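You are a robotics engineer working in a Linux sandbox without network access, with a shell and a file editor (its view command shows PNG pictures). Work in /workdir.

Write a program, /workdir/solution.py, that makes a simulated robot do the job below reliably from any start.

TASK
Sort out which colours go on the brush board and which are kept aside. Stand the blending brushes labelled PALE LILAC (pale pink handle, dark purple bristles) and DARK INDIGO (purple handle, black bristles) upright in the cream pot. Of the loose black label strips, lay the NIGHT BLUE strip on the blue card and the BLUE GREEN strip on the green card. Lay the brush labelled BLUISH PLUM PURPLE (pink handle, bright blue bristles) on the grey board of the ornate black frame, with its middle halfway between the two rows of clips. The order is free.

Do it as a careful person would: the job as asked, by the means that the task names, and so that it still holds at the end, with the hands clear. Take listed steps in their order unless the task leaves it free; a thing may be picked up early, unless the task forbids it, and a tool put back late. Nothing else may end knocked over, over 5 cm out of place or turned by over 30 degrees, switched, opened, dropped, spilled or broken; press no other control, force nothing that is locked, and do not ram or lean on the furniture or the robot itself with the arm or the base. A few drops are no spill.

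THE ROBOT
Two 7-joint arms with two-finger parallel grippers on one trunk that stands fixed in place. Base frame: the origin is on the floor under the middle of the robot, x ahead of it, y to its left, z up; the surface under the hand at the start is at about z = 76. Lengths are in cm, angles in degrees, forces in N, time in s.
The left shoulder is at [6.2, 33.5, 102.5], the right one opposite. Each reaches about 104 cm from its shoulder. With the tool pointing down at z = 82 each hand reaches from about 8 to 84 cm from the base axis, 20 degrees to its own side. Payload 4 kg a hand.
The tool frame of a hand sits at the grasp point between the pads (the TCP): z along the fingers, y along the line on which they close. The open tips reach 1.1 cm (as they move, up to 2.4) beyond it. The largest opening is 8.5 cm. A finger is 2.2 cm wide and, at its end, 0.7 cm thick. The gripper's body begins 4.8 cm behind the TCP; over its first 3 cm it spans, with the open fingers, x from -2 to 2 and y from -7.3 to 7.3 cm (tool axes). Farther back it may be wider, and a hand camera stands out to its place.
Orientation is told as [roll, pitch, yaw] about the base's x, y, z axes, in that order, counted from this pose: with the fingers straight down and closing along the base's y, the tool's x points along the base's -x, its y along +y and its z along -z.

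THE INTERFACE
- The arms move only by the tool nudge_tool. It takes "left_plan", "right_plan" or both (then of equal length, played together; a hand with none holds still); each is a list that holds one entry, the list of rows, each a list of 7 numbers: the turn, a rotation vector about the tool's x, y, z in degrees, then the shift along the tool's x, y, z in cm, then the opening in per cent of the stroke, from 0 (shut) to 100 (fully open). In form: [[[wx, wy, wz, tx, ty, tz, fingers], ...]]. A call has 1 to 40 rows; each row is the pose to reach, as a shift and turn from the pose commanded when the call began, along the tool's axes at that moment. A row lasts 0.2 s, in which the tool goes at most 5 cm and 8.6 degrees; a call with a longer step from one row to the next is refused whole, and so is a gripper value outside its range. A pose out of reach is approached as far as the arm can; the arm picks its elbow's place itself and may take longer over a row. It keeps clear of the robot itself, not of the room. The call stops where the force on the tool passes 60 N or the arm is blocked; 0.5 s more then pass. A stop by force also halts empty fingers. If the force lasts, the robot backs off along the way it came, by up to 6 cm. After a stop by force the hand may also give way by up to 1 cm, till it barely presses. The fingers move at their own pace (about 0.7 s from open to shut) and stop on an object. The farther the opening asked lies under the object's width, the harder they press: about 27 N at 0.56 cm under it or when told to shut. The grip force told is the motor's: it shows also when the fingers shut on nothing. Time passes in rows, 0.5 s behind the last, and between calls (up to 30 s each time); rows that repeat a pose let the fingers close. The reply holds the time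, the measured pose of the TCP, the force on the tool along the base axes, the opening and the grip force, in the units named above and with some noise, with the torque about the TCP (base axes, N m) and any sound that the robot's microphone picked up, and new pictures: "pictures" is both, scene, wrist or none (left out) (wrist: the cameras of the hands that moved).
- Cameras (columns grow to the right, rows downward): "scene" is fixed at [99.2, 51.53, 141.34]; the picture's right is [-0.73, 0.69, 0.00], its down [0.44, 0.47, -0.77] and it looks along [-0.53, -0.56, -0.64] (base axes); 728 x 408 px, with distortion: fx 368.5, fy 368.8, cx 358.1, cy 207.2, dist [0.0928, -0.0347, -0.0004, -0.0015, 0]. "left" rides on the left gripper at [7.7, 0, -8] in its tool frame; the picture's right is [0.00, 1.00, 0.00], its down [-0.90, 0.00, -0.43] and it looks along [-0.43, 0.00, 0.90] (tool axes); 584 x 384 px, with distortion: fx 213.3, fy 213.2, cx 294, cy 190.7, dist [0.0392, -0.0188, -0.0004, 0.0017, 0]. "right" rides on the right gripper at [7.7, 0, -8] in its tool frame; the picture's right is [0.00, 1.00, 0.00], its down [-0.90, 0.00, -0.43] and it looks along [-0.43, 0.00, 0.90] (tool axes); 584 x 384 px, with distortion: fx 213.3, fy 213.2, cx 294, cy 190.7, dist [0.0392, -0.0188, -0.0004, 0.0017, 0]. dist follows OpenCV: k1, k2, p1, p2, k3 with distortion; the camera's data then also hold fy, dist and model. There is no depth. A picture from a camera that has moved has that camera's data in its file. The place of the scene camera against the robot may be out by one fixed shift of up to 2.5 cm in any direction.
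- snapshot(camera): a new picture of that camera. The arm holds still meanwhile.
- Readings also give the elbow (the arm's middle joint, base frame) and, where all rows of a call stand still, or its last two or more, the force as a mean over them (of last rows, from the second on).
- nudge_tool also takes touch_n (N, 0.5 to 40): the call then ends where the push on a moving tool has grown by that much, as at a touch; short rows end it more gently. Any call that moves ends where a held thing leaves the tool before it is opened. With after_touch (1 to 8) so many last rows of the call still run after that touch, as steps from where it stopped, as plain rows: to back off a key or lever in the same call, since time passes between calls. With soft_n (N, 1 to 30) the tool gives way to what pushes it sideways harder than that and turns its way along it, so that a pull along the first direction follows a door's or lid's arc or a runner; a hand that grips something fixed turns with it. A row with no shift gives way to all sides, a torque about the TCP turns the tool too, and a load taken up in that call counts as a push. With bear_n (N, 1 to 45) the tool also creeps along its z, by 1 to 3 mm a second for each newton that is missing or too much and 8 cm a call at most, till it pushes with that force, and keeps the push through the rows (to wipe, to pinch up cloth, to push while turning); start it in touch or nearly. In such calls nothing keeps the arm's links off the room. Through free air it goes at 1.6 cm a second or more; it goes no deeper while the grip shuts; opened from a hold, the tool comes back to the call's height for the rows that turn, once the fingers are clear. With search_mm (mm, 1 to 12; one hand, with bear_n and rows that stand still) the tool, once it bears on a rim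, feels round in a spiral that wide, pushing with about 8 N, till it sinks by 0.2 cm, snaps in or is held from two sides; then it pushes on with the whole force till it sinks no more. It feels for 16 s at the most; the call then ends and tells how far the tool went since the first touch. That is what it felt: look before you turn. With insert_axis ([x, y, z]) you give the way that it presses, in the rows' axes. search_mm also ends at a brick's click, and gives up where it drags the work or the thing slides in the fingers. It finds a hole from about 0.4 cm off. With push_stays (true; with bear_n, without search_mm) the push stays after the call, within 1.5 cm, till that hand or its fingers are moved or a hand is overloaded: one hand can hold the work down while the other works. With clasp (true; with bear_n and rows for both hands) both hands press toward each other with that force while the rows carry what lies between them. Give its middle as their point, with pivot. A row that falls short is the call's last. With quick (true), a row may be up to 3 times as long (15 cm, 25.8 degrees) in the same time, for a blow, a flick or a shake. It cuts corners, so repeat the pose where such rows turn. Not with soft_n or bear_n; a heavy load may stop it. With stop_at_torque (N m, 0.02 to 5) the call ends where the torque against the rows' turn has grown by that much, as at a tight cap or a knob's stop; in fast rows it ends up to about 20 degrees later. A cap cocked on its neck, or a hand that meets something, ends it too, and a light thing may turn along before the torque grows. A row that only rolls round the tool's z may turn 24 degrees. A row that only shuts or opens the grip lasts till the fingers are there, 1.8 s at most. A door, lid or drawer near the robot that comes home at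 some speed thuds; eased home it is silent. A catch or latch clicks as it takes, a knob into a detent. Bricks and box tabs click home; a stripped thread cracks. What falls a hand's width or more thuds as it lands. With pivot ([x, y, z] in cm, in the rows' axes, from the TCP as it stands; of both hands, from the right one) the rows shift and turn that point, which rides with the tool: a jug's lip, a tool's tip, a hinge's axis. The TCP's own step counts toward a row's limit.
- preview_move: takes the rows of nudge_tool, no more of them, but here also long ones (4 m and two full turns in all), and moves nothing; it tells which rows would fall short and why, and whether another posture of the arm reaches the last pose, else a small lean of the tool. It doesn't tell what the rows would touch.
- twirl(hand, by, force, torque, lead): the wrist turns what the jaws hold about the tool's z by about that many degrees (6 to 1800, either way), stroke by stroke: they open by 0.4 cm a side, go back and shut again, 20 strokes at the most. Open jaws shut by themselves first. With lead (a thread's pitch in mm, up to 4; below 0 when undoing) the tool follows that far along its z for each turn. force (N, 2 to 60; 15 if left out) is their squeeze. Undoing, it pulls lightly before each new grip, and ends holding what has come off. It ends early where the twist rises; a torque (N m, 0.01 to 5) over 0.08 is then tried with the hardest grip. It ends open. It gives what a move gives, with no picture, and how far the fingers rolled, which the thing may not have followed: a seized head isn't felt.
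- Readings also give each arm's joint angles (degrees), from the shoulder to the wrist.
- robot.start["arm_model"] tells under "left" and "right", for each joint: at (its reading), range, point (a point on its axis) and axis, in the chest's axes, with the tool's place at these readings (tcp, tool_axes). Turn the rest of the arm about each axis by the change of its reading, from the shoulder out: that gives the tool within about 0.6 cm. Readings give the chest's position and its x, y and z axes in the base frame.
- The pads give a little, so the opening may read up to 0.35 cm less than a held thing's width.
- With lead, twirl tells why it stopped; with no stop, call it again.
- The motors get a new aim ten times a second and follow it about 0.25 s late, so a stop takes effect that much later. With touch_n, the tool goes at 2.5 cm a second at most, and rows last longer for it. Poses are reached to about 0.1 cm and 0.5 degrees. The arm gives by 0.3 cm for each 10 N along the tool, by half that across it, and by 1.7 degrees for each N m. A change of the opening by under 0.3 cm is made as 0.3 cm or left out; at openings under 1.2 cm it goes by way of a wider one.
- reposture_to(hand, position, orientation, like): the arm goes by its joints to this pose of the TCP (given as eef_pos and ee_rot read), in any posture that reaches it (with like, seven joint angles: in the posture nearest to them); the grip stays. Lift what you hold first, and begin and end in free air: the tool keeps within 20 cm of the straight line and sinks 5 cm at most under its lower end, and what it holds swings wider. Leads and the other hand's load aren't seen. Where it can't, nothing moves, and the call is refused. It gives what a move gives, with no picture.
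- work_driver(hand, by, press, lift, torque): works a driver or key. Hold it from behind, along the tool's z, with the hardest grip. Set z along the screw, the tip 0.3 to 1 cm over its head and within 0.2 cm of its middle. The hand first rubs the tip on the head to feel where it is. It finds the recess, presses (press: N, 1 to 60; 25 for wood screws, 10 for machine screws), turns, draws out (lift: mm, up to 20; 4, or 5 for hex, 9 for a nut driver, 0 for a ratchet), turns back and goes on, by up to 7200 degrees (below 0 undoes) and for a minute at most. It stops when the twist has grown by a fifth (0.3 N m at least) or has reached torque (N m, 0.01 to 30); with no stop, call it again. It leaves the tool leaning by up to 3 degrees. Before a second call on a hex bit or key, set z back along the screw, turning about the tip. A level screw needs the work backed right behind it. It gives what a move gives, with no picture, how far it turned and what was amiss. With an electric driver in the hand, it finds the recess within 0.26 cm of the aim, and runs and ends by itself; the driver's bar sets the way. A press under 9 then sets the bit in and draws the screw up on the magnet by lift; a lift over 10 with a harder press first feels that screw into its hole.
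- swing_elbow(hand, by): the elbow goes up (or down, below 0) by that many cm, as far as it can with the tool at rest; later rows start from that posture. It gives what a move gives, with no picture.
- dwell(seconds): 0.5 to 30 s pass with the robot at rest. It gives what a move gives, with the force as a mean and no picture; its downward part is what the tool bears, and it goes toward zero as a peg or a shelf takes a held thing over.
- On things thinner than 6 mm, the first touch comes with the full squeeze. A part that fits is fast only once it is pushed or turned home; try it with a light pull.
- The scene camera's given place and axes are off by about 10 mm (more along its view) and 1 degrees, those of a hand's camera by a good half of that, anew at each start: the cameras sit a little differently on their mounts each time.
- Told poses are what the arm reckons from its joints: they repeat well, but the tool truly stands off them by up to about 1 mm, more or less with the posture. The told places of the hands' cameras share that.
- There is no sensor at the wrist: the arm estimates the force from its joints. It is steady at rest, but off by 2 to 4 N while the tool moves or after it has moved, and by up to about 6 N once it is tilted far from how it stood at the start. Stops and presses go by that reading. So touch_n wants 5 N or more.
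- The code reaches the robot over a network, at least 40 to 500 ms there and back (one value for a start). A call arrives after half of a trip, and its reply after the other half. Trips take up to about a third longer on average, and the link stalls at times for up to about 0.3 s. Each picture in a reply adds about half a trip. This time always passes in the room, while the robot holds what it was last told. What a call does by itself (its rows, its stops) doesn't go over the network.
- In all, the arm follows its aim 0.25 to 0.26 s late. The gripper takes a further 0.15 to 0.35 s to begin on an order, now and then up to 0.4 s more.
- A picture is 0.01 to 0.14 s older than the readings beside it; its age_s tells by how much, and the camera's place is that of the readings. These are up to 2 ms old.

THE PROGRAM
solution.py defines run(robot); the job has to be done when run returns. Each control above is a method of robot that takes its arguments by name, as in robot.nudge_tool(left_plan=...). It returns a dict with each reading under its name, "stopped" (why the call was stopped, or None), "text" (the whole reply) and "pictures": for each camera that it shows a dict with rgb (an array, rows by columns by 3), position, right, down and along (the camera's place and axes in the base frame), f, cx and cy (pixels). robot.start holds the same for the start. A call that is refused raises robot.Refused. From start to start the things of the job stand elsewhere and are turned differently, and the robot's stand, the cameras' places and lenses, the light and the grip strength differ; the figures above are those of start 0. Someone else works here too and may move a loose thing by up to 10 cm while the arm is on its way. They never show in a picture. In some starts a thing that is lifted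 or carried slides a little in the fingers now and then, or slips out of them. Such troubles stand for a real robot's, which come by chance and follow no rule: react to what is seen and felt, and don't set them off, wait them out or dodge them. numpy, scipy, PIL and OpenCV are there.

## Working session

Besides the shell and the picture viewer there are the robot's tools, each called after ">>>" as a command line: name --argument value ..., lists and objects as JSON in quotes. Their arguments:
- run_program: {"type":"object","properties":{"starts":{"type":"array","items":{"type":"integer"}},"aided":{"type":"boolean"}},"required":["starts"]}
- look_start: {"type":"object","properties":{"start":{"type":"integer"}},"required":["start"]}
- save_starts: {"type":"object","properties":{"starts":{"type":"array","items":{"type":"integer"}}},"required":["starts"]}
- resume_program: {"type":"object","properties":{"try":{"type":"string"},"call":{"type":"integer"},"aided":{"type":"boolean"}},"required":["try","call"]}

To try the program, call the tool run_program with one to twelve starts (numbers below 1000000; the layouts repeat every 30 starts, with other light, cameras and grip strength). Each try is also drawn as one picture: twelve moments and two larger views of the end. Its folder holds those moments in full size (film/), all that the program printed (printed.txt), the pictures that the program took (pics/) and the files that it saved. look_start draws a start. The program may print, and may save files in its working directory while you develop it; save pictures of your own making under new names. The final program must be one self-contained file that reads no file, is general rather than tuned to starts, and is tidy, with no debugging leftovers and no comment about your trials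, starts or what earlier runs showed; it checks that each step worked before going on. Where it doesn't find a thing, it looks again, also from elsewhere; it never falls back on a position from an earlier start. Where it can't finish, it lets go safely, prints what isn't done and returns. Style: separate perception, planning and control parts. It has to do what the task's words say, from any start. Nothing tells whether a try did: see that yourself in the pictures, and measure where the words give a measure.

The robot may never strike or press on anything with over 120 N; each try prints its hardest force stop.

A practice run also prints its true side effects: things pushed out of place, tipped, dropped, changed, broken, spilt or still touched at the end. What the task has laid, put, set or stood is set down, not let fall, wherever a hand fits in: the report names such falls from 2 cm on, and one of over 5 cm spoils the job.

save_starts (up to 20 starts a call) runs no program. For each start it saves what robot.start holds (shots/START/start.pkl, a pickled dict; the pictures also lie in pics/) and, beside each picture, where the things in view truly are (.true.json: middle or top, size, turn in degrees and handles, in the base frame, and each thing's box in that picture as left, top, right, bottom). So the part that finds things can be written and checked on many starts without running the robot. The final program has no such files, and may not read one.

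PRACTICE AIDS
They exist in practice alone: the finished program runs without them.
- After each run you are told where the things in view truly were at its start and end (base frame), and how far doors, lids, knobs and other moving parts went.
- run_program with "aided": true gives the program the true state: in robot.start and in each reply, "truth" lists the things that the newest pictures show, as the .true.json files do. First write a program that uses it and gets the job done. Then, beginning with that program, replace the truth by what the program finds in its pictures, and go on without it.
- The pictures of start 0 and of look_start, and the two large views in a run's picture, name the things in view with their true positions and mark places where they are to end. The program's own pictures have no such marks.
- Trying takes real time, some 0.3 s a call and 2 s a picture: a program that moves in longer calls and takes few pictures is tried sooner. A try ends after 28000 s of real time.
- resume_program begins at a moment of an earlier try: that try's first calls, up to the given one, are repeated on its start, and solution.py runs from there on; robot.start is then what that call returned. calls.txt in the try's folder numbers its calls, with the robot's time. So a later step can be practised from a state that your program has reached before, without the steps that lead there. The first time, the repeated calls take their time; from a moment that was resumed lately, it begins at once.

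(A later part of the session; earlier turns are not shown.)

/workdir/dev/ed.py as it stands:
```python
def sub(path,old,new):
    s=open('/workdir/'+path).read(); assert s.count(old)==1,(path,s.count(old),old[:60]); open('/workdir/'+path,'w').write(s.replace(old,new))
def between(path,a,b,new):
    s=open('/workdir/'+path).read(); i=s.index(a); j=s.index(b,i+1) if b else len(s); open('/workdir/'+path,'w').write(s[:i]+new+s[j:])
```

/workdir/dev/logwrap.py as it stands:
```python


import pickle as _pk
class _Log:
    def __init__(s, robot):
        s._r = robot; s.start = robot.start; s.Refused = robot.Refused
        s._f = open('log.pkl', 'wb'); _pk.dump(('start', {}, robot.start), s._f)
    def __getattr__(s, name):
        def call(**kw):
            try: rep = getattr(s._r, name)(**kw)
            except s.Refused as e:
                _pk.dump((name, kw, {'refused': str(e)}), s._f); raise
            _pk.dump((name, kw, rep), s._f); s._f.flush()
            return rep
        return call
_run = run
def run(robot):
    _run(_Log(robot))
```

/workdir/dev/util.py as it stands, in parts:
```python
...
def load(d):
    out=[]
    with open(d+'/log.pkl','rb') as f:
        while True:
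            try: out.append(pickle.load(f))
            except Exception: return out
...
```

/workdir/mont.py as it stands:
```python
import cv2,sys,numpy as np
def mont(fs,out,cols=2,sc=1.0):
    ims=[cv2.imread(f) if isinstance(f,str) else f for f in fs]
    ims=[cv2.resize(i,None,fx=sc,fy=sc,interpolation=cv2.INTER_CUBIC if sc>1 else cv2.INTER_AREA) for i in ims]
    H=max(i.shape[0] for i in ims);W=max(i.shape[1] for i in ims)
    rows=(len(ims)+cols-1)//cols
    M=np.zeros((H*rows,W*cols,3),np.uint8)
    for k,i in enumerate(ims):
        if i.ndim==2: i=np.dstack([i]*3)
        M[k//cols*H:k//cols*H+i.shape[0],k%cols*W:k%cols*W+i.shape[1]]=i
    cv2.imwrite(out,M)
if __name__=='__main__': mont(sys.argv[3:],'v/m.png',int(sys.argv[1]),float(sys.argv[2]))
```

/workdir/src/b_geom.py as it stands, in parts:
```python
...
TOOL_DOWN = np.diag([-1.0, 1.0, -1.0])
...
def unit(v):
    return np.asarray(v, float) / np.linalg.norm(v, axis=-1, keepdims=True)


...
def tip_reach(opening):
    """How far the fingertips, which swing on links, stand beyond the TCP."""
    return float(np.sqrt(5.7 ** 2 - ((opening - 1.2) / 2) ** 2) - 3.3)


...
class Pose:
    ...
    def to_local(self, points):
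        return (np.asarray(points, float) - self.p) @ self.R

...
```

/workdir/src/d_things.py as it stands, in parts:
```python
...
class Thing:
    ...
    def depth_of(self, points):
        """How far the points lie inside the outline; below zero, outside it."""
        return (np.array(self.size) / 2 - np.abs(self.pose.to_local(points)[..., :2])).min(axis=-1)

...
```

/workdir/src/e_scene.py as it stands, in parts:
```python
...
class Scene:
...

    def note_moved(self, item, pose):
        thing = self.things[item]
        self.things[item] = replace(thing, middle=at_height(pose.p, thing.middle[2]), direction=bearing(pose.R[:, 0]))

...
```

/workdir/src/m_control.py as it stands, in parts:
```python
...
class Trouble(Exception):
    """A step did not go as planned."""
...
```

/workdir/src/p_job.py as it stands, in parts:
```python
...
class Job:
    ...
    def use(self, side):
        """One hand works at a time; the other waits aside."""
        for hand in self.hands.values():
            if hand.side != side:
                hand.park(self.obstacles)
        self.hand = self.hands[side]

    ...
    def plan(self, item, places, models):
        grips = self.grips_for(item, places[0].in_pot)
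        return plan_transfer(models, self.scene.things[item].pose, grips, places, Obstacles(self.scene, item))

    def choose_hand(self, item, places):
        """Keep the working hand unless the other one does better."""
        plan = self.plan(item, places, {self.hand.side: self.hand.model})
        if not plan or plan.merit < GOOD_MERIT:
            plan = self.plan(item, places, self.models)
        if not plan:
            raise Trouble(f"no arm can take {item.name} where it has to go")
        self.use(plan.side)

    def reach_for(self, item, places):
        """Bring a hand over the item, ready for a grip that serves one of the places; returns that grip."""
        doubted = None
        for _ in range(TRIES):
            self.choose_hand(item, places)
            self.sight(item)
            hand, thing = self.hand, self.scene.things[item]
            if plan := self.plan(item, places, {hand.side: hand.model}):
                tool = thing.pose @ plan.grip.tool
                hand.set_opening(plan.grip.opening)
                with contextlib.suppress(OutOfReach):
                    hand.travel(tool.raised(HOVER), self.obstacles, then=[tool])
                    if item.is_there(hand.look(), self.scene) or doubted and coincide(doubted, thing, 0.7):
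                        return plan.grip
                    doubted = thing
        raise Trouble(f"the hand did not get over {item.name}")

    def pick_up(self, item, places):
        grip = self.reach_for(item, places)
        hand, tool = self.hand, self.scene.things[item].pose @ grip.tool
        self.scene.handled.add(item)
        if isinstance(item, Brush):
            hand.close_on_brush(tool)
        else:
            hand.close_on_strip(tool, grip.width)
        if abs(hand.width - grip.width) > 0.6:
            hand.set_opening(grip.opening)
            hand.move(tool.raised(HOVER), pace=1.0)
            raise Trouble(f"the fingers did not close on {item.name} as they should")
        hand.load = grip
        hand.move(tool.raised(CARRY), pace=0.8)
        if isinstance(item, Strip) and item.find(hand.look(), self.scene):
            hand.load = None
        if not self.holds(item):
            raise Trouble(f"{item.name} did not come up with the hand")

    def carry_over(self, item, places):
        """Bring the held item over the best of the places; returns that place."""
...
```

```bash
cd /workdir && cat > /tmp/p.py <<'EOF'
exec(open('/workdir/dev/ed.py').read())
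sub('src/e_scene.py','''    def note_moved(self, item, pose):''','''    def note_lifted(self, item):
        self.bare |= self.things[item].depth_of(self.cells) > 0.0

    def note_moved(self, item, pose):''')
sub('src/p_job.py','''            raise Trouble(f"{item.name} did not come up with the hand")
''','''            raise Trouble(f"{item.name} did not come up with the hand")
        self.scene.note_lifted(item)
''')
sub('src/p_job.py','''        if not plan:
            raise Trouble(f"no arm can take {item.name} where it has to go")
        self.use(plan.side)
''','''        if plan:
            self.use(plan.side)
''')
sub('src/p_job.py','''raise Trouble(f"the hand did not get over {item.name}")''','''raise Trouble(f"no hand gets over {item.name} with a grip that serves")''')
EOF
python3 /tmp/p.py && (OMP_NUM_THREADS=1 timeout 570 python3 dev/mock.py $(seq 0 29) 2>&1 | cut -c1-260)
```

```text
0 t=468 snaps=51 cpu=39 l:BLUI>78,19/t16 r:NIGH>33,-11/t0 r:BLUE>36,-30/t0 r:DARK>34,6/t0 r:DARK>38,17/t40/az-160 l:PALE>34,6/t0 r:PALE>43,16/t40/az-50 
1 t=453 snaps=51 cpu=38 l:BLUI>83,24/t21 r:NIGH>41,-2/t0 r:BLUE>43,-14/t0 r:DARK>42,-34/t0 r:DARK>39,15/t40/az-80 l:PALE>42,38/t7 l:PALE>38,21/t40/az90 
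2 t=458 snaps=51 cpu=37 l:BLUI>78,24/t11 r:NIGH>35,-11/t0 r:BLUE>34,-42/t0 r:DARK>42,-26/t0 r:DARK>31,9/t40/az-70 l:PALE>42,22/t0 l:PALE>31,15/t40/az70 
3 t=456 snaps=51 cpu=38 l:BLUI>78,24/t11 r:NIGH>35,-5/t0 r:BLUE>29,-30/t9 r:DARK>42,-22/t0 r:DARK>32,22/t40/az-70 l:PALE>42,14/t0 l:PALE>33,28/t40/az60 
4 t=467 snaps=51 cpu=37 l:BLUI>78,19/t16 r:NIGH>37,5/t0 r:BLUE>38,-23/t0 r:DARK>34,-6/t0 r:DARK>27,23/t40/az-100 l:PALE>42,22/t0 l:PALE>29,29/t40/az70 
5 t=472 snaps=51 cpu=38 l:BLUI>78,29/t8 r:NIGH>30,9/t0 r:BLUE>36,-22/t0 l:DARK>42,10/t7 r:DARK>27,25/t40/az-100 l:PALE>42,22/t0 l:PALE>29,31/t40/az70 
6 t=446 snaps=51 cpu=38 l:BLUI>78,29/t8 r:NIGH>27,-1/t0 r:BLUE>44,-39/t0 l:DARK>42,-14/t7 l:DARK>38,22/t40/az-110 l:PALE>42,6/t0 l:PALE>40,27/t40/az70 
7 t=441 snaps=51 cpu=38 l:BLUI>78,34/t8 r:NIGH>37,-2/t0 r:BLUE>39,-29/t0 l:DARK>34,-18/t0 l:DARK>36,18/t40/az-130 l:PALE>42,38/t0 l:PALE>40,22/t40/az60 
8 t=459 snaps=51 cpu=39 l:BLUI>78,29/t8 r:NIGH>33,-1/t0 r:BLUE>36,-30/t0 r:DARK>62,-26/t0 r:DARK>34,13/t40/az-40 l:PALE>42,22/t0 l:PALE>31,12/t40/az-120 
9 t=459 snaps=51 cpu=39 l:BLUI>78,19/t16 r:NIGH>29,-13/t0 r:BLUE>38,-35/t0 r:DARK>42,-10/t0 r:DARK>35,21/t40/az-50 l:PALE>42,6/t0 l:PALE>34,26/t40/az60 
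10 t=452 snaps=51 cpu=38 l:BLUI>78,19/t16 r:NIGH>36,5/t0 r:BLUE>42,-20/t0 r:DARK>38,-6/t0 l:DARK>38,21/t40/az-130 l:PALE>34,-10/t0 l:PALE>41,26/t40/az70 
11 t=468 snaps=51 cpu=38 l:BLUI>83,24/t21 r:NIGH>33,-11/t0 r:BLUE>43,-40/t0 r:DARK>46,-6/t0 r:DARK>34,23/t40/az-40 l:PALE>46,6/t7 l:PALE>33,28/t40/az60 
12 t=464 snaps=51 cpu=39 l:BLUI>78,29/t8 r:NIGH>37,2/t0 r:BLUE>37,-20/t0 r:DARK>34,18/t0 r:DARK>34,34/t40/az-100 l:PALE>42,22/t0 l:PALE>34,40/t40/az90 
13 t=495 snaps=51 cpu=39 l:BLUI>83,24/t21 r:NIGH>34,-8/t0 r:BLUE>37,-45/t0 r:DARK>46,-22/t0 r:DARK>47,17/t40/az-70 l:PALE>46,2/t7 r:PALE>43,19/t40/az-160 
14 t=448 snaps=51 cpu=39 l:BLUI>78,29/t8 r:NIGH>34,-1/t0 r:BLUE>37,-38/t0 l:DARK>42,-18/t7 l:DARK>33,30/t40/az-90 l:PALE>42,22/t0 l:PALE>33,36/t40/az80 
15 t=481 snaps=51 cpu=39 l:BLUI>83,24/t21 r:NIGH>39,5/t0 r:BLUE>42,-18/t0 r:DARK>46,-38/t0 r:DARK>46,22/t40/az-70 l:PALE>30,-2/t7 r:PALE>42,23/t40/az-150 
16 t=470 snaps=51 cpu=41 l:BLUI>83,24/t21 r:NIGH>37,-9/t0 r:BLUE>35,-32/t0 r:DARK>46,-22/t0 r:DARK>35,14/t40/az-70 l:PALE>46,10/t7 l:PALE>34,19/t40/az80 
17 t=451 snaps=51 cpu=40 l:BLUI>78,24/t11 r:NIGH>29,5/t0 r:BLUE>37,-25/t0 r:DARK>42,-10/t0 r:DARK>40,17/t40/az-60 l:PALE>38,-6/t0 l:PALE>37,18/t40/az-140 
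18 t=451 snaps=51 cpu=40 l:BLUI>78,19/t16 r:NIGH>32,-9/t0 r:BLUE>31,-37/t0 r:DARK>46,-14/t0 r:DARK>30,2/t40/az-70 r:PALE>42,22/t0 l:PALE>31,7/t40/az60 
19 t=452 snaps=51 cpu=40 l:BLUI>78,24/t11 r:NIGH>31,-7/t0 r:BLUE>30,-30/t9 r:DARK>34,10/t0 r:DARK>37,34/t40/az-120 l:PALE>42,10/t0 l:PALE>39,39/t40/az90 
20 t=460 snaps=51 cpu=40 l:BLUI>78,24/t11 r:NIGH>39,-6/t0 r:BLUE>27,-34/t9 r:DARK>42,-26/t0 r:DARK>28,11/t40/az-70 l:PALE>42,22/t0 l:PALE>29,16/t40/az60 
21 t=451 snaps=51 cpu=40 l:BLUI>78,24/t11 r:NIGH>30,-6/t0 r:BLUE>28,-36/t9 l:DARK>42,-14/t14 l:DARK>32,32/t40/az-90 l:PALE>42,22/t0 l:PALE>32,38/t40/az80 
22 t=472 snaps=51 cpu=39 l:BLUI>83,29/t17 r:NIGH>43,-1/t0 r:BLUE>40,-30/t0 l:DARK>38,-14/t14 r:DARK>33,30/t40/az-120 l:PALE>46,26/t0 l:PALE>35,35/t40/az90 
23 t=443 snaps=51 cpu=39 l:BLUI>78,24/t11 r:NIGH>32,-0/t0 r:BLUE>29,-18/t0 l:DARK>42,-14/t14 l:DARK>36,25/t40/az-100 l:PALE>46,-6/t0 l:PALE>38,31/t40/az70 
24 t=455 snaps=51 cpu=40 l:BLUI>78,29/t8 r:NIGH>36,8/t0 r:BLUE>36,-33/t0 l:DARK>42,-14/t7 l:DARK>26,27/t40/az-100 l:PALE>42,26/t0 l:PALE>27,33/t40/az70 
25 t=450 snaps=51 cpu=39 l:BLUI>78,19/t16 r:NIGH>36,-7/t0 r:BLUE>28,-26/t9 r:DARK>42,-30/t0 r:DARK>37,2/t40/az-80 r:PALE>34,18/t0 l:PALE>38,7/t40/az40 
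26 t=573 snaps=61 cpu=46 l:BLUI>83,24/t21 r:NIGH>44,17/t0 r:BLUE>39,-17/t0 r:DARK>38,2/t0 r:DARK>44,32/t40/az-110 l:PALE>42,2/t7 l:PALE>44,37/t40/az90 
27 t=482 snaps=51 cpu=39 l:BLUI>83,24/t21 r:NIGH>46,-1/t0 r:BLUE>35,-40/t0 r:DARK>46,-22/t0 r:DARK>44,23/t40/az-70 l:PALE>38,10/t7 l:PALE>44,29/t40/az70 
```

```bash
cd /workdir && cat src/*.py dev/logwrap.py > solution.py && python3 -c "import ast;ast.parse(open('solution.py').read())" && df -h /workdir | tail -1
```

```text
/dev/vda        252G  2.4G   79G   3% /
```

>>> run_program --starts '[8,11,20,25]' --aided true

```text
start 8: the program ran to its end; ended at 550 s after 287 calls; force stops 0; side effects: none; picture: runs/018_start8/film.png
truly, at the start (base frame, cm): blending brush middle [62.5, 7.1, 77.2], turned 9.0 degrees; brush pot middle [32.1, 14.6, 81.0], turned -46.0 degrees; blending brush middle [62.2, -7.9, 77.2], turned 4.0 degrees; label strip middle [65.8, -23.6, 76.1], its own corners [[66.3, -20.3, 76.3], [64.5, -26.6, 76.3], [65.3, -26.9, 76.3], [67.1, -20.6, 76.3]], 100% lying open; blank card middle [33.0, -1.0, 76.0], turned -68.0 degrees; label strip middle [61.2, -20.6, 76.1], its own corners [[59.1, -17.5, 76.1], [62.5, -24.2, 76.1], [63.3, -23.7, 76.1], [59.9, -17.1, 76.1]], 100% lying open; blank card middle [35.7, -29.9, 76.0], turned -97.0 degrees; blending brush middle [62.6, -2.3, 77.2], turned 1.0 degrees; board middle top [79.5, 29.0, 76.9], turned -90.0 degrees; label strip middle [49.2, -18.7, 76.0], its own corners [[49.5, -15.0, 76.1], [48.0, -22.2, 76.1], [48.9, -22.4, 76.1], [50.4, -15.2, 76.1]], 100% lying open; label strip middle [52.4, -20.2, 76.1], its own corners [[51.5, -16.8, 76.2], [52.4, -23.7, 76.2], [53.3, -23.6, 76.2], [52.4, -16.7, 76.2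]], 100% lying open; label strip middle [55.2, -19.1, 76.1], its own corners [[55.3, -15.6, 76.2], [54.2, -22.5, 76.3], [55.1, -22.6, 76.3], [56.2, -15.7, 76.2]], 100% lying open; loose clip tongue middle [55.7, -31.7, 77.1], turned to -0.0 degrees (shut 0.0, open 28.0); loose clip tongue middle [53.0, -34.8, 77.1], turned to -0.0 degrees (shut 0.0, open 28.0); adhesive clip middle [55.7, -31.8, 76.5], turned -78.0 degrees; adhesive clip middle [53.1, -34.8, 76.5], turned -10.0 degrees
truly, at the end (base frame, cm): blending brush middle [33.2, 18.7, 83.9], turned 68.0 degrees; brush pot middle [32.1, 14.8, 81.0], turned -46.0 degrees; blending brush middle [29.8, 11.4, 83.8], turned -111.0 degrees; label strip middle [33.1, -0.9, 76.2], its own corners [[36.0, 0.6, 76.3], [29.8, -1.5, 76.3], [30.1, -2.4, 76.3], [36.3, -0.2, 76.3]], 100% lying open; blank card middle [33.0, -1.0, 76.0], turned -68.0 degrees; label strip middle [35.7, -30.1, 76.1], its own corners [[32.0, -30.2, 76.2], [39.4, -31.0, 76.2], [39.5, -30.1, 76.2], [32.1, -29.3, 76.2]], 100% lying open; blank card middle [35.7, -29.9, 76.0], turned -97.0 degrees; blending brush middle [77.8, 28.7, 78.1], turned 89.0 degrees; board middle top [79.5, 29.0, 76.9], turned -90.0 degrees
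truly, parts that move: loose clip tongue turns from 0 (shut) to 28 (open) degrees: -0 at the start, -0 to -0 on the way, -0 at the end; loose clip tongue turns from 0 (shut) to 28 (open) degrees: -0 at the start, -0 to -0 on the way, -0 at the end; loose clip tongue turns from 0 (shut) to 28 (open) degrees: -0 at the start, -0 to -0 on the way, -0 at the end; fifth lower clip tongue turns from 0 (shut) to 28 (open) degrees: -0 at the start, -0 to -0 on the way, -0 at the end; fourth lower clip tongue turns from 0 (shut) to 28 (open) degrees: -0 at the start, -0 to -0 on the way, -0 at the end; third lower clip tongue turns from 0 (shut) to 28 (open) degrees: -0 at the start, -0 to -0 on the way, -0 at the end; second lower clip tongue turns from 0 (shut) to 28 (open) degrees: -0 at the start, -0 to -0 on the way, -0 at the end; sixth lower clip tongue turns from 0 (shut) to 28 (open) degrees: -0 at the start, -0 to -0 on the way, -0 at the end
done: BLUISH PLUM PURPLE to the grey board
done: NIGHT BLUE to the blue card
done: BLUE GREEN to the green card
done: DARK INDIGO to the cream pot
done: PALE LILAC to the cream pot

start 11: the program ran to its end; ended at 531 s after 273 calls; force stops 0; side effects: none; picture: runs/018_start11/film.png
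truly, at the start (base frame, cm): blending brush middle [67.5, 2.1, 77.2], turned 9.0 degrees; brush pot middle [31.4, 25.2, 81.0], turned 91.0 degrees; blending brush middle [67.2, -12.9, 77.2], turned 4.0 degrees; label strip middle [70.8, -28.6, 76.1], its own corners [[71.3, -25.3, 76.3], [69.5, -31.6, 76.3], [70.3, -31.9, 76.3], [72.1, -25.6, 76.3]], 100% lying open; blank card middle [32.7, -10.9, 76.0], turned 4.0 degrees; label strip middle [66.2, -25.6, 76.1], its own corners [[64.1, -22.5, 76.1], [67.5, -29.1, 76.1], [68.3, -28.7, 76.1], [64.9, -22.1, 76.1]], 100% lying open; blank card middle [43.3, -39.7, 76.0], turned 94.0 degrees; blending brush middle [67.6, -7.3, 77.2], turned 1.0 degrees; board middle top [84.5, 24.0, 76.9], turned -90.0 degrees; label strip middle [54.2, -23.7, 76.0], its own corners [[54.5, -20.0, 76.1], [53.0, -27.2, 76.1], [53.9, -27.4, 76.1], [55.4, -20.2, 76.1]], 100% lying open; label strip middle [57.4, -25.2, 76.1], its own corners [[56.5, -21.8, 76.2], [57.4, -28.7, 76.2], [58.3, -28.6, 76.2], [57.4, -21.7, 76.2]], 100% lying open; label strip middle [56.0, -10.0, 76.0], its own corners [[54.7, -6.5, 76.1], [56.5, -13.7, 76.1], [57.3, -13.5, 76.1], [55.5, -6.3, 76.1]], 100% lying open; label strip middle [60.2, -24.1, 76.1], its own corners [[60.3, -20.6, 76.2], [59.2, -27.5, 76.3], [60.1, -27.6, 76.3], [61.2, -20.7, 76.2]], 100% lying open; loose clip tongue middle [60.7, -36.7, 77.1], turned to -0.0 degrees (shut 0.0, open 28.0); loose clip tongue middle [58.0, -39.8, 77.1], turned to -0.0 degrees (shut 0.0, open 28.0); adhesive clip middle [60.7, -36.8, 76.5], turned -78.0 degrees
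truly, at the end (base frame, cm): blending brush middle [33.5, 28.9, 84.0], turned 72.0 degrees; brush pot middle [31.4, 25.2, 81.0], turned 91.0 degrees; blending brush middle [33.6, 21.6, 84.0], turned -64.0 degrees; label strip middle [32.7, -11.0, 76.2], its own corners [[31.9, -7.8, 76.3], [32.5, -14.3, 76.3], [33.4, -14.2, 76.3], [32.8, -7.7, 76.3]], 100% lying open; blank card middle [32.7, -10.9, 76.0], turned 4.0 degrees; label strip middle [43.3, -39.7, 76.1], its own corners [[39.6, -40.5, 76.2], [47.1, -39.8, 76.2], [47.0, -38.9, 76.2], [39.5, -39.6, 76.2]], 100% lying open; blank card middle [43.3, -39.7, 76.0], turned 94.0 degrees; blending brush middle [82.9, 24.2, 78.1], turned 90.0 degrees; board middle top [84.5, 24.0, 76.9], turned -90.0 degrees
truly, parts that move: loose clip tongue turns from 0 (shut) to 28 (open) degrees: -0 at the start, -0 to -0 on the way, -0 at the end; loose clip tongue turns from 0 (shut) to 28 (open) degrees: -0 at the start, -0 to -0 on the way, -0 at the end; loose clip tongue turns from 0 (shut) to 28 (open) degrees: -0 at the start, -0 to -0 on the way, -0 at the end; fifth lower clip tongue turns from 0 (shut) to 28 (open) degrees: -0 at the start, -0 to -0 on the way, -0 at the end; sixth lower clip tongue turns from 0 (shut) to 28 (open) degrees: -0 at the start, -0 to -0 on the way, -0 at the end; third lower clip tongue turns from 0 (shut) to 28 (open) degrees: -0 at the start, -0 to -0 on the way, -0 at the end; fourth lower clip tongue turns from 0 (shut) to 28 (open) degrees: -0 at the start, -0 to -0 on the way, -0 at the end; second lower clip tongue turns from 0 (shut) to 28 (open) degrees: -0 at the start, -0 to -0 on the way, -0 at the end
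done: BLUISH PLUM PURPLE to the grey board
done: NIGHT BLUE to the blue card
done: BLUE GREEN to the green card
done: DARK INDIGO to the cream pot
done: PALE LILAC to the cream pot

start 20: the program ran to its end; ended at 591 s after 273 calls; force stops 0; side effects: none; picture: runs/018_start20/film.png
truly, at the start (base frame, cm): blending brush middle [62.5, 2.1, 77.2], turned 9.0 degrees; brush pot middle [27.1, 13.4, 81.0], turned 25.0 degrees; blending brush middle [62.2, -12.9, 77.2], turned 4.0 degrees; label strip middle [65.8, -28.6, 76.1], its own corners [[66.3, -25.3, 76.3], [64.5, -31.6, 76.3], [65.3, -31.9, 76.3], [67.1, -25.6, 76.3]], 100% lying open; blank card middle [39.2, -5.9, 76.0], turned 0.0 degrees; label strip middle [61.2, -25.6, 76.1], its own corners [[59.1, -22.5, 76.1], [62.5, -29.2, 76.1], [63.3, -28.7, 76.1], [59.9, -22.1, 76.1]], 100% lying open; blank card middle [27.2, -33.5, 76.0], turned 99.0 degrees; blending brush middle [62.6, -7.3, 77.2], turned 1.0 degrees; board middle top [79.5, 24.0, 76.9], turned -90.0 degrees; label strip middle [49.2, -23.7, 76.0], its own corners [[49.5, -20.0, 76.1], [48.0, -27.2, 76.1], [48.9, -27.4, 76.1], [50.4, -20.2, 76.1]], 100% lying open; label strip middle [52.4, -25.2, 76.1], its own corners [[51.5, -21.8, 76.2], [52.4, -28.7, 76.2], [53.3, -28.6, 76.2], [52.4, -21.7, 76.2]], 100% lying open; label strip middle [55.2, -24.1, 76.1], its own corners [[55.3, -20.6, 76.2], [54.2, -27.5, 76.3], [55.1, -27.6, 76.3], [56.2, -20.7, 76.2]], 100% lying open; loose clip tongue middle [55.7, -36.7, 77.1], turned to -0.0 degrees (shut 0.0, open 28.0); loose clip tongue middle [53.0, -39.8, 77.1], turned to -0.0 degrees (shut 0.0, open 28.0); adhesive clip middle [55.7, -36.8, 76.5],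 turned -78.0 degrees; adhesive clip middle [53.1, -39.8, 76.5], turned -10.0 degrees
truly, at the end (base frame, cm): blending brush middle [29.1, 17.1, 84.0], turned 62.0 degrees; brush pot middle [27.1, 13.4, 81.0], turned 26.0 degrees; blending brush middle [28.6, 9.6, 83.9], turned -71.0 degrees; label strip middle [39.1, -5.9, 76.2], its own corners [[38.6, -2.6, 76.3], [38.6, -9.2, 76.3], [39.5, -9.2, 76.3], [39.5, -2.6, 76.3]], 100% lying open; blank card middle [39.2, -5.9, 76.0], turned 0.0 degrees; label strip middle [26.9, -33.4, 76.1], its own corners [[27.9, -29.7, 76.2], [25.1, -36.7, 76.2], [25.9, -37.0, 76.2], [28.7, -30.1, 76.2]], 100% lying open; blank card middle [27.2, -33.5, 76.0], turned 99.0 degrees; blending brush middle [78.3, 24.2, 78.1], turned 90.0 degrees; board middle top [79.5, 24.0, 76.9], turned -90.0 degrees; blank card middle [60.0, 71.5, 76.0], turned -86.0 degrees
truly, parts that move: loose clip tongue turns from 0 (shut) to 28 (open) degrees: -0 at the start, -0 to -0 on the way, -0 at the end; loose clip tongue turns from 0 (shut) to 28 (open) degrees: -0 at the start, -0 to -0 on the way, -0 at the end; sixth lower clip tongue turns from 0 (shut) to 28 (open) degrees: -0 at the start, -0 to -0 on the way, -0 at the end; third lower clip tongue turns from 0 (shut) to 28 (open) degrees: -0 at the start, -0 to -0 on the way, -0 at the end; fourth lower clip tongue turns from 0 (shut) to 28 (open) degrees: -0 at the start, -0 to -0 on the way, -0 at the end; fifth lower clip tongue turns from 0 (shut) to 28 (open) degrees: -0 at the start, -0 to -0 on the way, -0 at the end; second lower clip tongue turns from 0 (shut) to 28 (open) degrees: -0 at the start, -0 to -0 on the way, -0 at the end; first upper clip tongue turns from 0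 (shut) to 28 (open) degrees: -0 at the start, -0 to -0 on the way, -0 at the end
done: BLUISH PLUM PURPLE to the grey board
done: NIGHT BLUE to the blue card
done: BLUE GREEN to the green card
done: DARK INDIGO to the cream pot
done: PALE LILAC to the cream pot

start 25: the program ran to its end; ended at 6822 s after 3529 calls; force stops 1, the hardest at 60 N; side effects: labeller was pushed out of place; picture: runs/018_start25/film.png
truly, at the start (base frame, cm): blending brush middle [62.5, -2.9, 77.2], turned 9.0 degrees; brush pot middle [36.0, 5.2, 81.0], turned 126.0 degrees; blending brush middle [62.2, -17.9, 77.2], turned 4.0 degrees; label strip middle [65.8, -33.6, 76.1], its own corners [[66.3, -30.3, 76.3], [64.5, -36.6, 76.3], [65.3, -36.9, 76.3], [67.1, -30.6, 76.3]], 100% lying open; blank card middle [36.0, -7.0, 76.0], turned -90.0 degrees; label strip middle [61.2, -30.6, 76.1], its own corners [[59.1, -27.5, 76.1], [62.5, -34.1, 76.1], [63.3, -33.7, 76.1], [59.9, -27.1, 76.1]], 100% lying open; blank card middle [27.8, -26.1, 76.0], turned 50.0 degrees; blending brush middle [62.6, -12.3, 77.2], turned 1.0 degrees; board middle top [79.5, 19.0, 76.9], turned -90.0 degrees; label strip middle [49.2, -28.7, 76.0], its own corners [[49.5, -25.0, 76.1], [48.0, -32.2, 76.1], [48.9, -32.4, 76.1], [50.4, -25.2, 76.1]], 100% lying open; label strip middle [51.0, -15.0, 76.0], its own corners [[49.7, -11.5, 76.1], [51.5, -18.7, 76.1], [52.3, -18.5, 76.1], [50.5, -11.3, 76.1]], 100% lying open; label strip middle [52.4, -30.2, 76.1], its own corners [[51.5, -26.8, 76.2], [52.4, -33.7, 76.2], [53.3, -33.6, 76.2], [52.4, -26.7, 76.2]], 100% lying open; label strip middle [55.2, -29.1, 76.1], its own corners [[55.3, -25.6, 76.2], [54.2, -32.5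, 76.3], [55.1, -32.6, 76.3], [56.2, -25.7, 76.2]], 100% lying open; loose clip tongue middle [55.7, -41.7, 77.1], turned to -0.0 degrees (shut 0.0, open 28.0); loose clip tongue middle [53.0, -44.8, 77.1], turned to -0.0 degrees (shut 0.0, open 28.0); adhesive clip middle [55.7, -41.8, 76.5], turned -78.0 degrees
truly, at the end (base frame, cm): blending brush middle [39.2, 7.9, 84.0], turned 33.0 degrees; brush pot middle [36.0, 5.2, 81.0], turned 125.0 degrees; blending brush middle [36.8, 1.0, 83.9], turned -77.0 degrees; label strip middle [36.3, -6.4, 76.2], its own corners [[33.5, -4.7, 76.4], [39.4, -7.3, 76.2], [39.0, -8.1, 76.3], [33.1, -5.5, 76.3]], 100% lying open; blank card middle [36.0, -7.0, 76.0], turned -90.0 degrees; label strip middle [27.7, -26.2, 76.1], its own corners [[24.5, -24.2, 76.2], [30.3, -29.0, 76.2], [30.8, -28.3, 76.2], [25.1, -23.5, 76.2]], 100% lying open; blank card middle [27.8, -26.1, 76.0], turned 50.0 degrees; blending brush middle [77.7, 18.9, 78.1], turned -90.0 degrees; board middle top [79.5, 19.0, 76.9], turned -90.0 degrees; blank card middle [60.0, 66.5, 76.0], turned -86.0 degrees; loose clip tongue middle [53.0, -44.8, 77.1], turned to -0.0 degrees (shut 0.0, open 28.0); adhesive clip middle [53.1, -44.8, 76.5], turned -10.0 degrees
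truly, parts that move: loose clip tongue turns from 0 (shut) to 28 (open) degrees: -0 at the start, -0 to -0 on the way, -0 at the end; loose clip tongue turns from 0 (shut) to 28 (open) degrees: -0 at the start, -0 to -0 on the way, -0 at the end; loose clip tongue turns from 0 (shut) to 28 (open) degrees: -0 at the start, -0 to -0 on the way, -0 at the end; fourth lower clip tongue turns from 0 (shut) to 28 (open) degrees: -0 at the start, -0 to -0 on the way, -0 at the end; fifth lower clip tongue turns from 0 (shut) to 28 (open) degrees: -0 at the start, -0 to -0 on the way, -0 at the end; sixth lower clip tongue turns from 0 (shut) to 28 (open) degrees: -0 at the start, -0 to -0 on the way, -0 at the end; second lower clip tongue turns from 0 (shut) to 28 (open) degrees: -0 at the start, -0 to -0 on the way, -0 at the end; third lower clip tongue turns from 0 (shut) to 28 (open) degrees: -0 at the start, -0 to -0 on the way, -0 at the end
NIGHT BLUE: NIGHT BLUE is nowhere to be seen
NIGHT BLUE: NIGHT BLUE is nowhere to be seen
NIGHT BLUE: NIGHT BLUE is nowhere to be seen
NIGHT BLUE: NIGHT BLUE is nowhere to be seen
NIGHT BLUE: NIGHT BLUE is nowhere to be seen
NIGHT BLUE: NIGHT BLUE is nowhere to be seen
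NIGHT BLUE: NIGHT BLUE is nowhere to be seen
NIGHT BLUE: NIGHT BLUE is nowhere to be seen
NIGHT BLUE: NIGHT BLUE is nowhere to be seen
NIGHT BLUE: NIGHT BLUE is nowhere to be seen
NIGHT BLUE: NIGHT BLUE is nowhere to be seen
NIGHT BLUE: NIGHT BLUE is nowhere to be seen
NIGHT BLUE: NIGHT BLUE is nowhere to be seen
NIGHT BLUE: NIGHT BLUE is nowhere to be seen
NIGHT BLUE: NIGHT BLUE is nowhere to be seen
NIGHT BLUE: NIGHT BLUE is nowhere to be seen
NIGHT BLUE: NIGHT BLUE is nowhere to be seen
NIGHT BLUE: NIGHT BLUE is nowhere to be seen
NIGHT BLUE: NIGHT BLUE is nowhere to be seen
NIGHT BLUE: NIGHT BLUE is nowhere to be seen
NIGHT BLUE: NIGHT BLUE is nowhere to be seen
done: BLUISH PLUM PURPLE to the grey board
NOT DONE: NIGHT BLUE to the blue card
done: BLUE GREEN to the green card
done: DARK INDIGO to the cream pot
done: PALE LILAC to the cream pot
```

```bash
cd /workdir && ls -la runs/018_start25 | head; cat dev/lg.py; cat dev/show.py; cat dev/hist.py; grep -n -i "stop" runs/018_start25/calls.txt | grep -v "as was asked" | head
```

```text
total 630088
drwxr-xr-x  4 agent agent      4096 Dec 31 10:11 .
drwxr-xr-x 32 agent agent      4096 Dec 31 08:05 ..
-rw-r--r--  1 agent agent     86099 Jan  1  1970 calls.txt
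drwxr-xr-x  2 agent agent      4096 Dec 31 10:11 film
-rw-r--r--  1 agent agent   1638671 Jan  1  1970 film.png
-rw-r--r--  1 agent agent 643293257 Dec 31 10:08 log.pkl
drwxr-xr-x  2 agent agent     69632 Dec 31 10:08 pics
-rw-r--r--  1 agent agent      1130 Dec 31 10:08 printed.txt
-rw-r--r--  1 agent agent     85657 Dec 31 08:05 solution.py
import pickle,sys,numpy as np
L=[]
with open(sys.argv[1]+'/log.pkl','rb') as f:
    while True:
        try: L.append(pickle.load(f))
        except Exception: break
a=int(sys.argv[2]) if len(sys.argv)>2 else 0; b=int(sys.argv[3]) if len(sys.argv)>3 else None
for i,(n,kw,r) in list(enumerate(L))[a:b]:
    s=kw.get('hand') or kw.get('camera') or ('left' if 'left_plan' in kw else 'right')
    if 'refused' in r: print(i,n,'REFUSED',r['refused'])
    elif n=='preview_move': print(i,'preview',r['text'][:200])
    elif n=='snapshot': print(i,'snap',s)
    else:
        ex=[l for l in r['text'].split('\n') if not l.startswith(('left_','right_','chest','time')) and 'allow' not in l]
        print(i,n[:5],s[0],r['time'],r[s+'_eef_pos'],np.round(r[s+'_ee_rot']).astype(int),'F',r[s+'_wrist_force'][2],'w',r[s+'_gripper_width'],np.round(r[s+'_joint angles']).astype(int),' '.join(ex)[:170].replace('the force on the tool changed by as much as was asked; the commanded pose now lies on the row\'s line, as far along as the tool got','TOUCH'))
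import pickle,sys,numpy as np,cv2
sys.path.insert(0,'/workdir'); from mont import mont
ims=[];L=None
for a in sys.argv[3:]:
    if not a.isdigit():
        L=[]
        with open(a+'/log.pkl','rb') as f:
            while True:
                try: L.append(pickle.load(f))
                except Exception: break
    else:
        for p in L[int(a)][2]['pictures'].values():
            im=np.ascontiguousarray(np.asarray(p['rgb'],np.uint8)[...,::-1]); cv2.putText(im,a,(5,25),0,.8,(0,0,255),2); ims.append(im)
mont(ims,'/workdir/v/m.png',int(sys.argv[1]),float(sys.argv[2]))
"""Print when each task thing moves in an aided log."""
import pickle,sys,numpy as np
L=[]
with open(sys.argv[1]+'/log.pkl','rb') as f:
    while True:
        try: L.append(pickle.load(f))
        except Exception: break
kind=sys.argv[2]; a=int(sys.argv[3]) if len(sys.argv)>3 else 0; b=int(sys.argv[4]) if len(sys.argv)>4 else 9999
seen=[]
for i,(n,kw,r) in enumerate(L[:b]):
    if n not in('nudge_tool','start','reposture_to') or 'refused' in r: continue
    s='left' if 'left_plan' in kw or kw.get('hand')=='left' else 'right'
    for t in r.get('truth',[]):
        if kind in t['name'] and 'centre' in t:
            c=np.array(t['centre'])
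            if all(np.linalg.norm(c-o)>.25 for o in seen):
                seen.append(c)
                if i>=a: print(i,s[0],r['time'],r[s+'_eef_pos'],r[s+'_gripper_width'],'|',t['centre'],t.get('yaw'),t.get('tilt'),t.get('size'))
```

View /workdir/runs/018_start25/film.png

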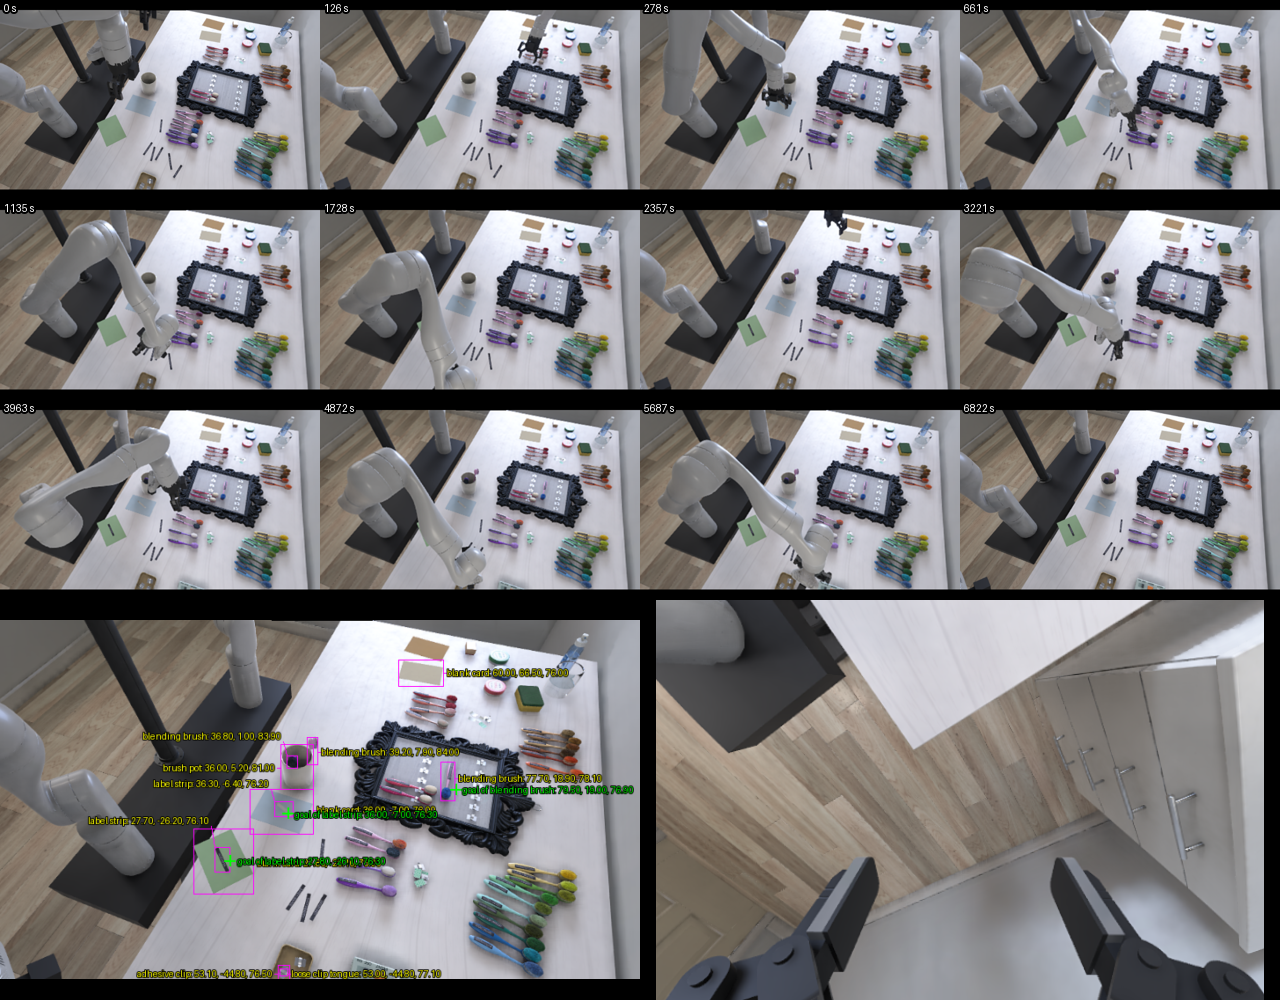

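```bash
cd /workdir && python3 dev/lg.py runs/018_start25 > /tmp/l25.txt; grep -n -i "force on\|blocked\|stopped" /tmp/l25.txt | grep -v TOUCH | cut -c1-300 | head; cat > dev/strip_hist.py <<'EOF'
"""Strip roll while held."""
exec(open('/workdir/dev/util.py').read())
for run in sys.argv[1:]:
    L=load(run); print(run)
    for i,(n,kw,r) in enumerate(L[:400]):
        if n not in('nudge_tool','reposture_to') or 'refused' in r: continue
        s='left' if 'left_plan' in kw or kw.get('hand')=='left' else 'right'
        P=Pose(np.array(r[s+'_eef_pos']),Rotation.from_euler('xyz',r[s+'_ee_rot'],degrees=True).as_matrix()@TOOL_DOWN)
        for t in r.get('truth',[]):
            if t['name']=='label strip' and np.linalg.norm(P.to_local(t['centre'])-[0,0,1.5])<2.2 and r[s+'_gripper_width']>5:
                k=[k for k in t if 'corner' in k][0]; c=P.to_local(t[k]); nrm=unit(np.cross(c[1]-c[0]+c[2]-c[3],c[3]-c[0]+c[2]-c[1]))
                print(i,n[:5],r['time'],P.p,np.round(r[s+'_ee_rot']),'w',r[s+'_gripper_width'],'f',r[s+'_finger_force'],'mid',P.to_local(t['centre']).round(1),'ends z',((c[0]+c[3])/2).round(1),((c[1]+c[2])/2).round(1),'tip',round(tip_reach(r[s+'_gripper_width']),2),'roll',round(np.degrees(np.arctan2(nrm[0],-nrm[2]))))
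EOF
python3 dev/strip_hist.py runs/018_start25 runs/018_start8
```

```text
919:918 nudge r 1757.1 [80.44, -62.1, 82.01] [   3   41 -139] F 2.5 w 8.51 [-35  76   4  29 -47  68  90] stops so far: 1 stopped in row 3 (right hand): the arm was blocked (hand on something outside); the commanded pose is now the measured one
933:932 nudge r 1784.3 [61.28, -30.82, 77.22] [   0    0 -153] F 4.3 w 8.07 [ 17  52  27  84 -28  51  45] stops so far: 1 stopped in row 9 (right hand): the force on the tool changed by as much as was asked; the commanded pose now lies on the row's line, as far along as the t
968:967 nudge r 1848.2 [42.86, -28.34, 78.6] [   0    0 -116] F 1.9 w 0.76 [ 25  35  25 121 -29  30  85] stops so far: 1 stopped in row 7 (right hand): the force on the tool changed by as much as was asked; the commanded pose now lies on the row's line, as far along as the t
990:989 nudge r 1900.2 [37.04, -0.46, 90.52] [  0 -40 100] F 1.0 w 2.55 [ 58  35  54 119 -75  72 -41] stops so far: 1 stopped in row 13 (right hand): the force on the tool changed by as much as was asked; the commanded pose now lies on the row's line, as far along as the 
1016:1015 nudge r 1953.3 [42.7, 27.67, 78.75] [   0    7 -112] F 1.8 w 0.76 [ 68  66  30  48 -32  65  24] stops so far: 1 stopped in row 7 (right hand): the force on the tool changed by as much as was asked; the commanded pose now lies on the row's line, as far along as the t
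1042:1041 nudge l 2014.4 [40.57, 8.94, 90.54] [   0  -39 -140] F 1.3 w 2.48 [ 33  43  34  92 -46  90 -24] stops so far: 1 stopped in row 12 (left hand): the force on the tool changed by as much as was asked; the commanded pose now lies on the row's line, as far along as the t
1608:1607 nudge r 3085.4 [78.79, -65.02, 84.16] [   5   29 -137] F 3.2 w 8.49 [-37  77 -22  16  -6  75  76] stops so far: 2 stopped in row 4 (right hand): the arm was blocked (hand on something outside); the commanded pose is now the measured one
2597:2596 nudge r 4945.8 [80.06, -62.12, 81.41] [   1   38 -136] F 1.2 w 8.49 [-36  84 -24   8 -13  79  80] stops so far: 3 stopped in row 3 (right hand): the arm was blocked; the commanded pose is now the measured one
2962:2961 nudge r 5666.2 [81.51, -62.39, 81.99] [   3   39 -138] F 5.9 w 8.49 [-39  83 -45  16   8  71  76] stops so far: 4, the hardest at 60 N stopped in row 3 (right hand): the force on the tool passed its limit at 60 N (the readings are from after the stop); the commanded p
runs/018_start25
110 nudge 237.3 [ 65.75 -33.63  78.  ] [  0.  -0. -16.] w 7.52 f 0.1 mid [-0.   0.   1.9] ends z [-0.5  0.   1.7] [0.4 0.1 1.7] tip 1.44 roll 0
111 nudge 240.3 [ 65.79 -33.64  77.41] [  0.  -0. -16.] w 7.52 f 0.2 mid [0.  0.  1.3] ends z [-0.4  0.   1.1] [0.4 0.1 1.1] tip 1.44 roll 0
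112 nudge 241.8 [ 65.82 -33.63  77.81] [  0.  -0. -16.] w 6.16 f 0.8 mid [0.  0.  0.7] ends z [-0.4  0.   1.5] [0.4 0.  1.5] tip 1.83 roll 0
113 nudge 243.7 [ 65.78 -33.71  81.83] [  0.  -0. -16.] w 6.16 f 0.1 mid [-0.   0.   0.7] ends z [-0.4 -0.   1.5] [ 0.5 -0.   1.5] tip 1.83 roll 0
116 nudge 250.4 [ 48.96 -12.45  84.9 ] [  -0.    0. -172.] w 6.16 f 0.0 mid [ 0.1 -0.   0.7] ends z [-0.2  3.   1.3] [ 0.3 -3.   1.5] tip 1.83 roll 7
117 nudge 256.2 [35.91 -7.01 81.82] [ 0.  0. 60.] w 6.16 f 0.0 mid [-0.   0.   2.3] ends z [-0.4 -3.   1.6] [0.5 3.  1.5] tip 1.83 roll 3
119 nudge 257.6 [35.97 -7.05 79.29] [ 0.  0. 60.] w 6.16 f 0.1 mid [ 0.2 -0.   2.3] ends z [-0.4 -3.   1.7] [0.5 2.9 1.4] tip 1.83 roll -14
120 nudge 259.4 [35.95 -6.98 77.94] [ 0.  0. 60.] w 6.16 f 0.0 mid [ 0.6 -0.   1. ] ends z [-0.3 -2.9  1.2] [0.4 3.  1.5] tip 1.83 roll 49
121 nudge 261.5 [35.95 -6.98 77.96] [ 0. -0. 60.] w 8.51 f 0.1 mid [-0.7 -0.   1.8] ends z [-1.  -3.2  1.7] [-0.3  3.2  1.6] tip 1.07 roll 0
runs/018_start8
117 nudge 230.7 [ 65.97 -23.75  77.98] [ -0.  -0. 164.] w 7.59 f 0.0 mid [-0.2 -0.1  1.9] ends z [ 0.2 -0.1  1.7] [-0.6 -0.1  1.7] tip 1.42 roll 0
118 nudge 233.3 [ 65.97 -23.76  77.39] [  0.  -0. 164.] w 7.64 f 0.7 mid [-0.2 -0.1  1.3] ends z [ 0.2 -0.1  1.1] [-0.6 -0.1  1.1] tip 1.4 roll 0
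119 nudge 234.7 [ 66.03 -23.73  77.8 ] [  0.   0. 164.] w 6.24 f 0.5 mid [-0.2  0.   0.8] ends z [0.2 0.1 1.4] [-0.7  0.1  1.4] tip 1.81 roll 0
120 nudge 236.4 [ 65.94 -23.75  81.82] [  0.  -0. 164.] w 6.24 f 0.1 mid [-0.2  0.   0.8] ends z [0.2 0.  1.5] [-0.7  0.   1.5] tip 1.81 roll 0
123 nudge 242.0 [33.17 -1.02 81.73] [  0.  -0. 111.] w 6.24 f 0.0 mid [-0.1  0.   0.8] ends z [0.3 0.1 1.5] [-0.6  0.1  1.4] tip 1.81 roll 3
125 nudge 243.1 [33.25 -1.   79.26] [  0.  -0. 111.] w 6.24 f 0.0 mid [-0.1  0.1  0.8] ends z [0.3 0.1 1.4] [-0.6  0.1  1.4] tip 1.81 roll 0
126 nudge 244.7 [33.21 -1.05 77.93] [  0.  -0. 111.] w 6.24 f 0.0 mid [-0.2  0.   0.7] ends z [0.3 0.1 1.5] [-0.6  0.   1.4] tip 1.81 roll 3
127 nudge 246.5 [33.21 -1.04 77.94] [  0.  -0. 111.] w 8.51 f 0.0 mid [-0.2  0.1  1.7] ends z [0.2 0.1 1.6] [-0.7  0.1  1.6] tip 1.07 roll 0
143 nudge 272.2 [ 61.35 -20.64  79.54] [   0.   -0. -153.] w 8.51 f 0.0 mid [-0.1 -0.1  3.4] ends z [-0.1  3.6  3.4] [-0.1 -3.8  3.4] tip 1.07 roll 0
144 nudge 273.8 [ 61.41 -20.65  77.55] [   0.   -0. -153.] w 8.51 f 0.1 mid [-0.2 -0.1  1.5] ends z [-0.2  3.6  1.5] [-0.2 -3.9  1.4] tip 1.07 roll 0
145 nudge 276.1 [ 61.4  -20.62  77.04] [   0.   -0. -153.] w 8.51 f 0.1 mid [-0.2 -0.1  0.9] ends z [-0.2  3.6  0.9] [-0.2 -3.8  0.9] tip 1.07 roll 0
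146 nudge 277.5 [ 61.45 -20.55  77.57] [   0.    0. -153.] w 7.17 f 0.6 mid [-0.2 -0.   0.7] ends z [-0.2  3.5  1.4] [-0.2 -3.5  1.4] tip 1.56 roll 0
147 nudge 279.3 [ 61.27 -20.67  81.63] [   0.    0. -153.] w 7.11 f 0.0 mid [-0.2 -0.1  0.6] ends z [-0.2  3.4  1.4] [-0.2 -3.5  1.4] tip 1.57 roll 0
150 nudge 283.5 [ 35.86 -30.04  81.55] [  0.   0. -97.] w 7.11 f 0.2 mid [-0.2 -0.   0.6] ends z [-0.1  3.4  1.4] [-0.3 -3.6  1.4] tip 1.57 roll 0
152 nudge 284.7 [ 35.87 -30.03  79.  ] [  0.   0. -97.] w 7.11 f 0.0 mid [-0.2 -0.   0.7] ends z [-0.1  3.4  1.4] [-0.2 -3.5  1.4] tip 1.57 roll 0
153 nudge 286.3 [ 35.87 -30.04  77.69] [  0.   0. -97.] w 7.11 f 0.1 mid [-0.2 -0.   0.7] ends z [-0.1  3.4  1.4] [-0.3 -3.6  1.4] tip 1.57 roll 0
154 nudge 288.1 [ 35.85 -30.03  77.68] [  0.   0. -97.] w 8.51 f 0.0 mid [-0.1 -0.1  1.6] ends z [-0.1  3.6  1.5] [-0.2 -3.8  1.5] tip 1.07 roll 0
```

```bash
cd /workdir && sed -n 112,130p /tmp/l25.txt | cut -c1-200; python3 dev/show.py 3 1.0 runs/018_start25 114 118 125 runs/018_start8 121 124 151 && echo ok
```

```text
111 nudge r 240.3 [65.79, -33.64, 77.41] [  0   0 -16] F 1.8 w 7.52 [-18  60 -37  70  37  60 141] stopped in row 10 (right hand): TOUCH
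112 nudge r 241.8 [65.82, -33.63, 77.81] [  0   0 -16] F 4.1 w 6.16 [-18  60 -37  71  37  60 141] 
113 nudge r 243.7 [65.78, -33.71, 81.83] [  0   0 -16] F -0.7 w 6.16 [-18  57 -38  69  35  65 143] 
114 snap right
115 preview every row is in reach
116 nudge r 250.4 [48.96, -12.45, 84.9] [   0    0 -172] F 0.7 w 6.16 [ 26  35   2  97  -1  47 -17] 
117 nudge r 256.2 [35.91, -7.01, 81.82] [ 0  0 60] F 1.1 w 6.16 [  61   33   28  115  -25   38 -136] 
118 snap right
119 nudge r 257.6 [35.97, -7.05, 79.29] [ 0  0 60] F 1.9 w 6.16 [  59   36   26  116  -28   34 -134] 
120 nudge r 259.4 [35.95, -6.98, 77.94] [ 0  0 60] F 1.3 w 6.16 [  58   38   25  116  -29   32 -133] 
121 nudge r 261.5 [35.95, -6.98, 77.96] [ 0  0 60] F 1.6 w 8.51 [  58   38   25  116  -29   32 -133] 
122 nudge r 263.0 [35.95, -6.99, 83.04] [ 0  0 60] F -0.1 w 8.51 [  62   32   30  114  -24   40 -137] 
123 preview every row is in reach
124 nudge r 266.4 [36.75, -2.42, 94.75] [ 0 10 80] F 0.3 w 8.51 [  69   30   31   90   -9   72 -137] 
125 snap right
126 preview every row is in reach
127 nudge r 273.0 [30.83, -8.84, 81.84] [   0   10 -160] F 2.2 w 8.51 [ 51  24   4 132  12  15 -39] 
128 snap right
129 preview every row is in reach
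ok
```

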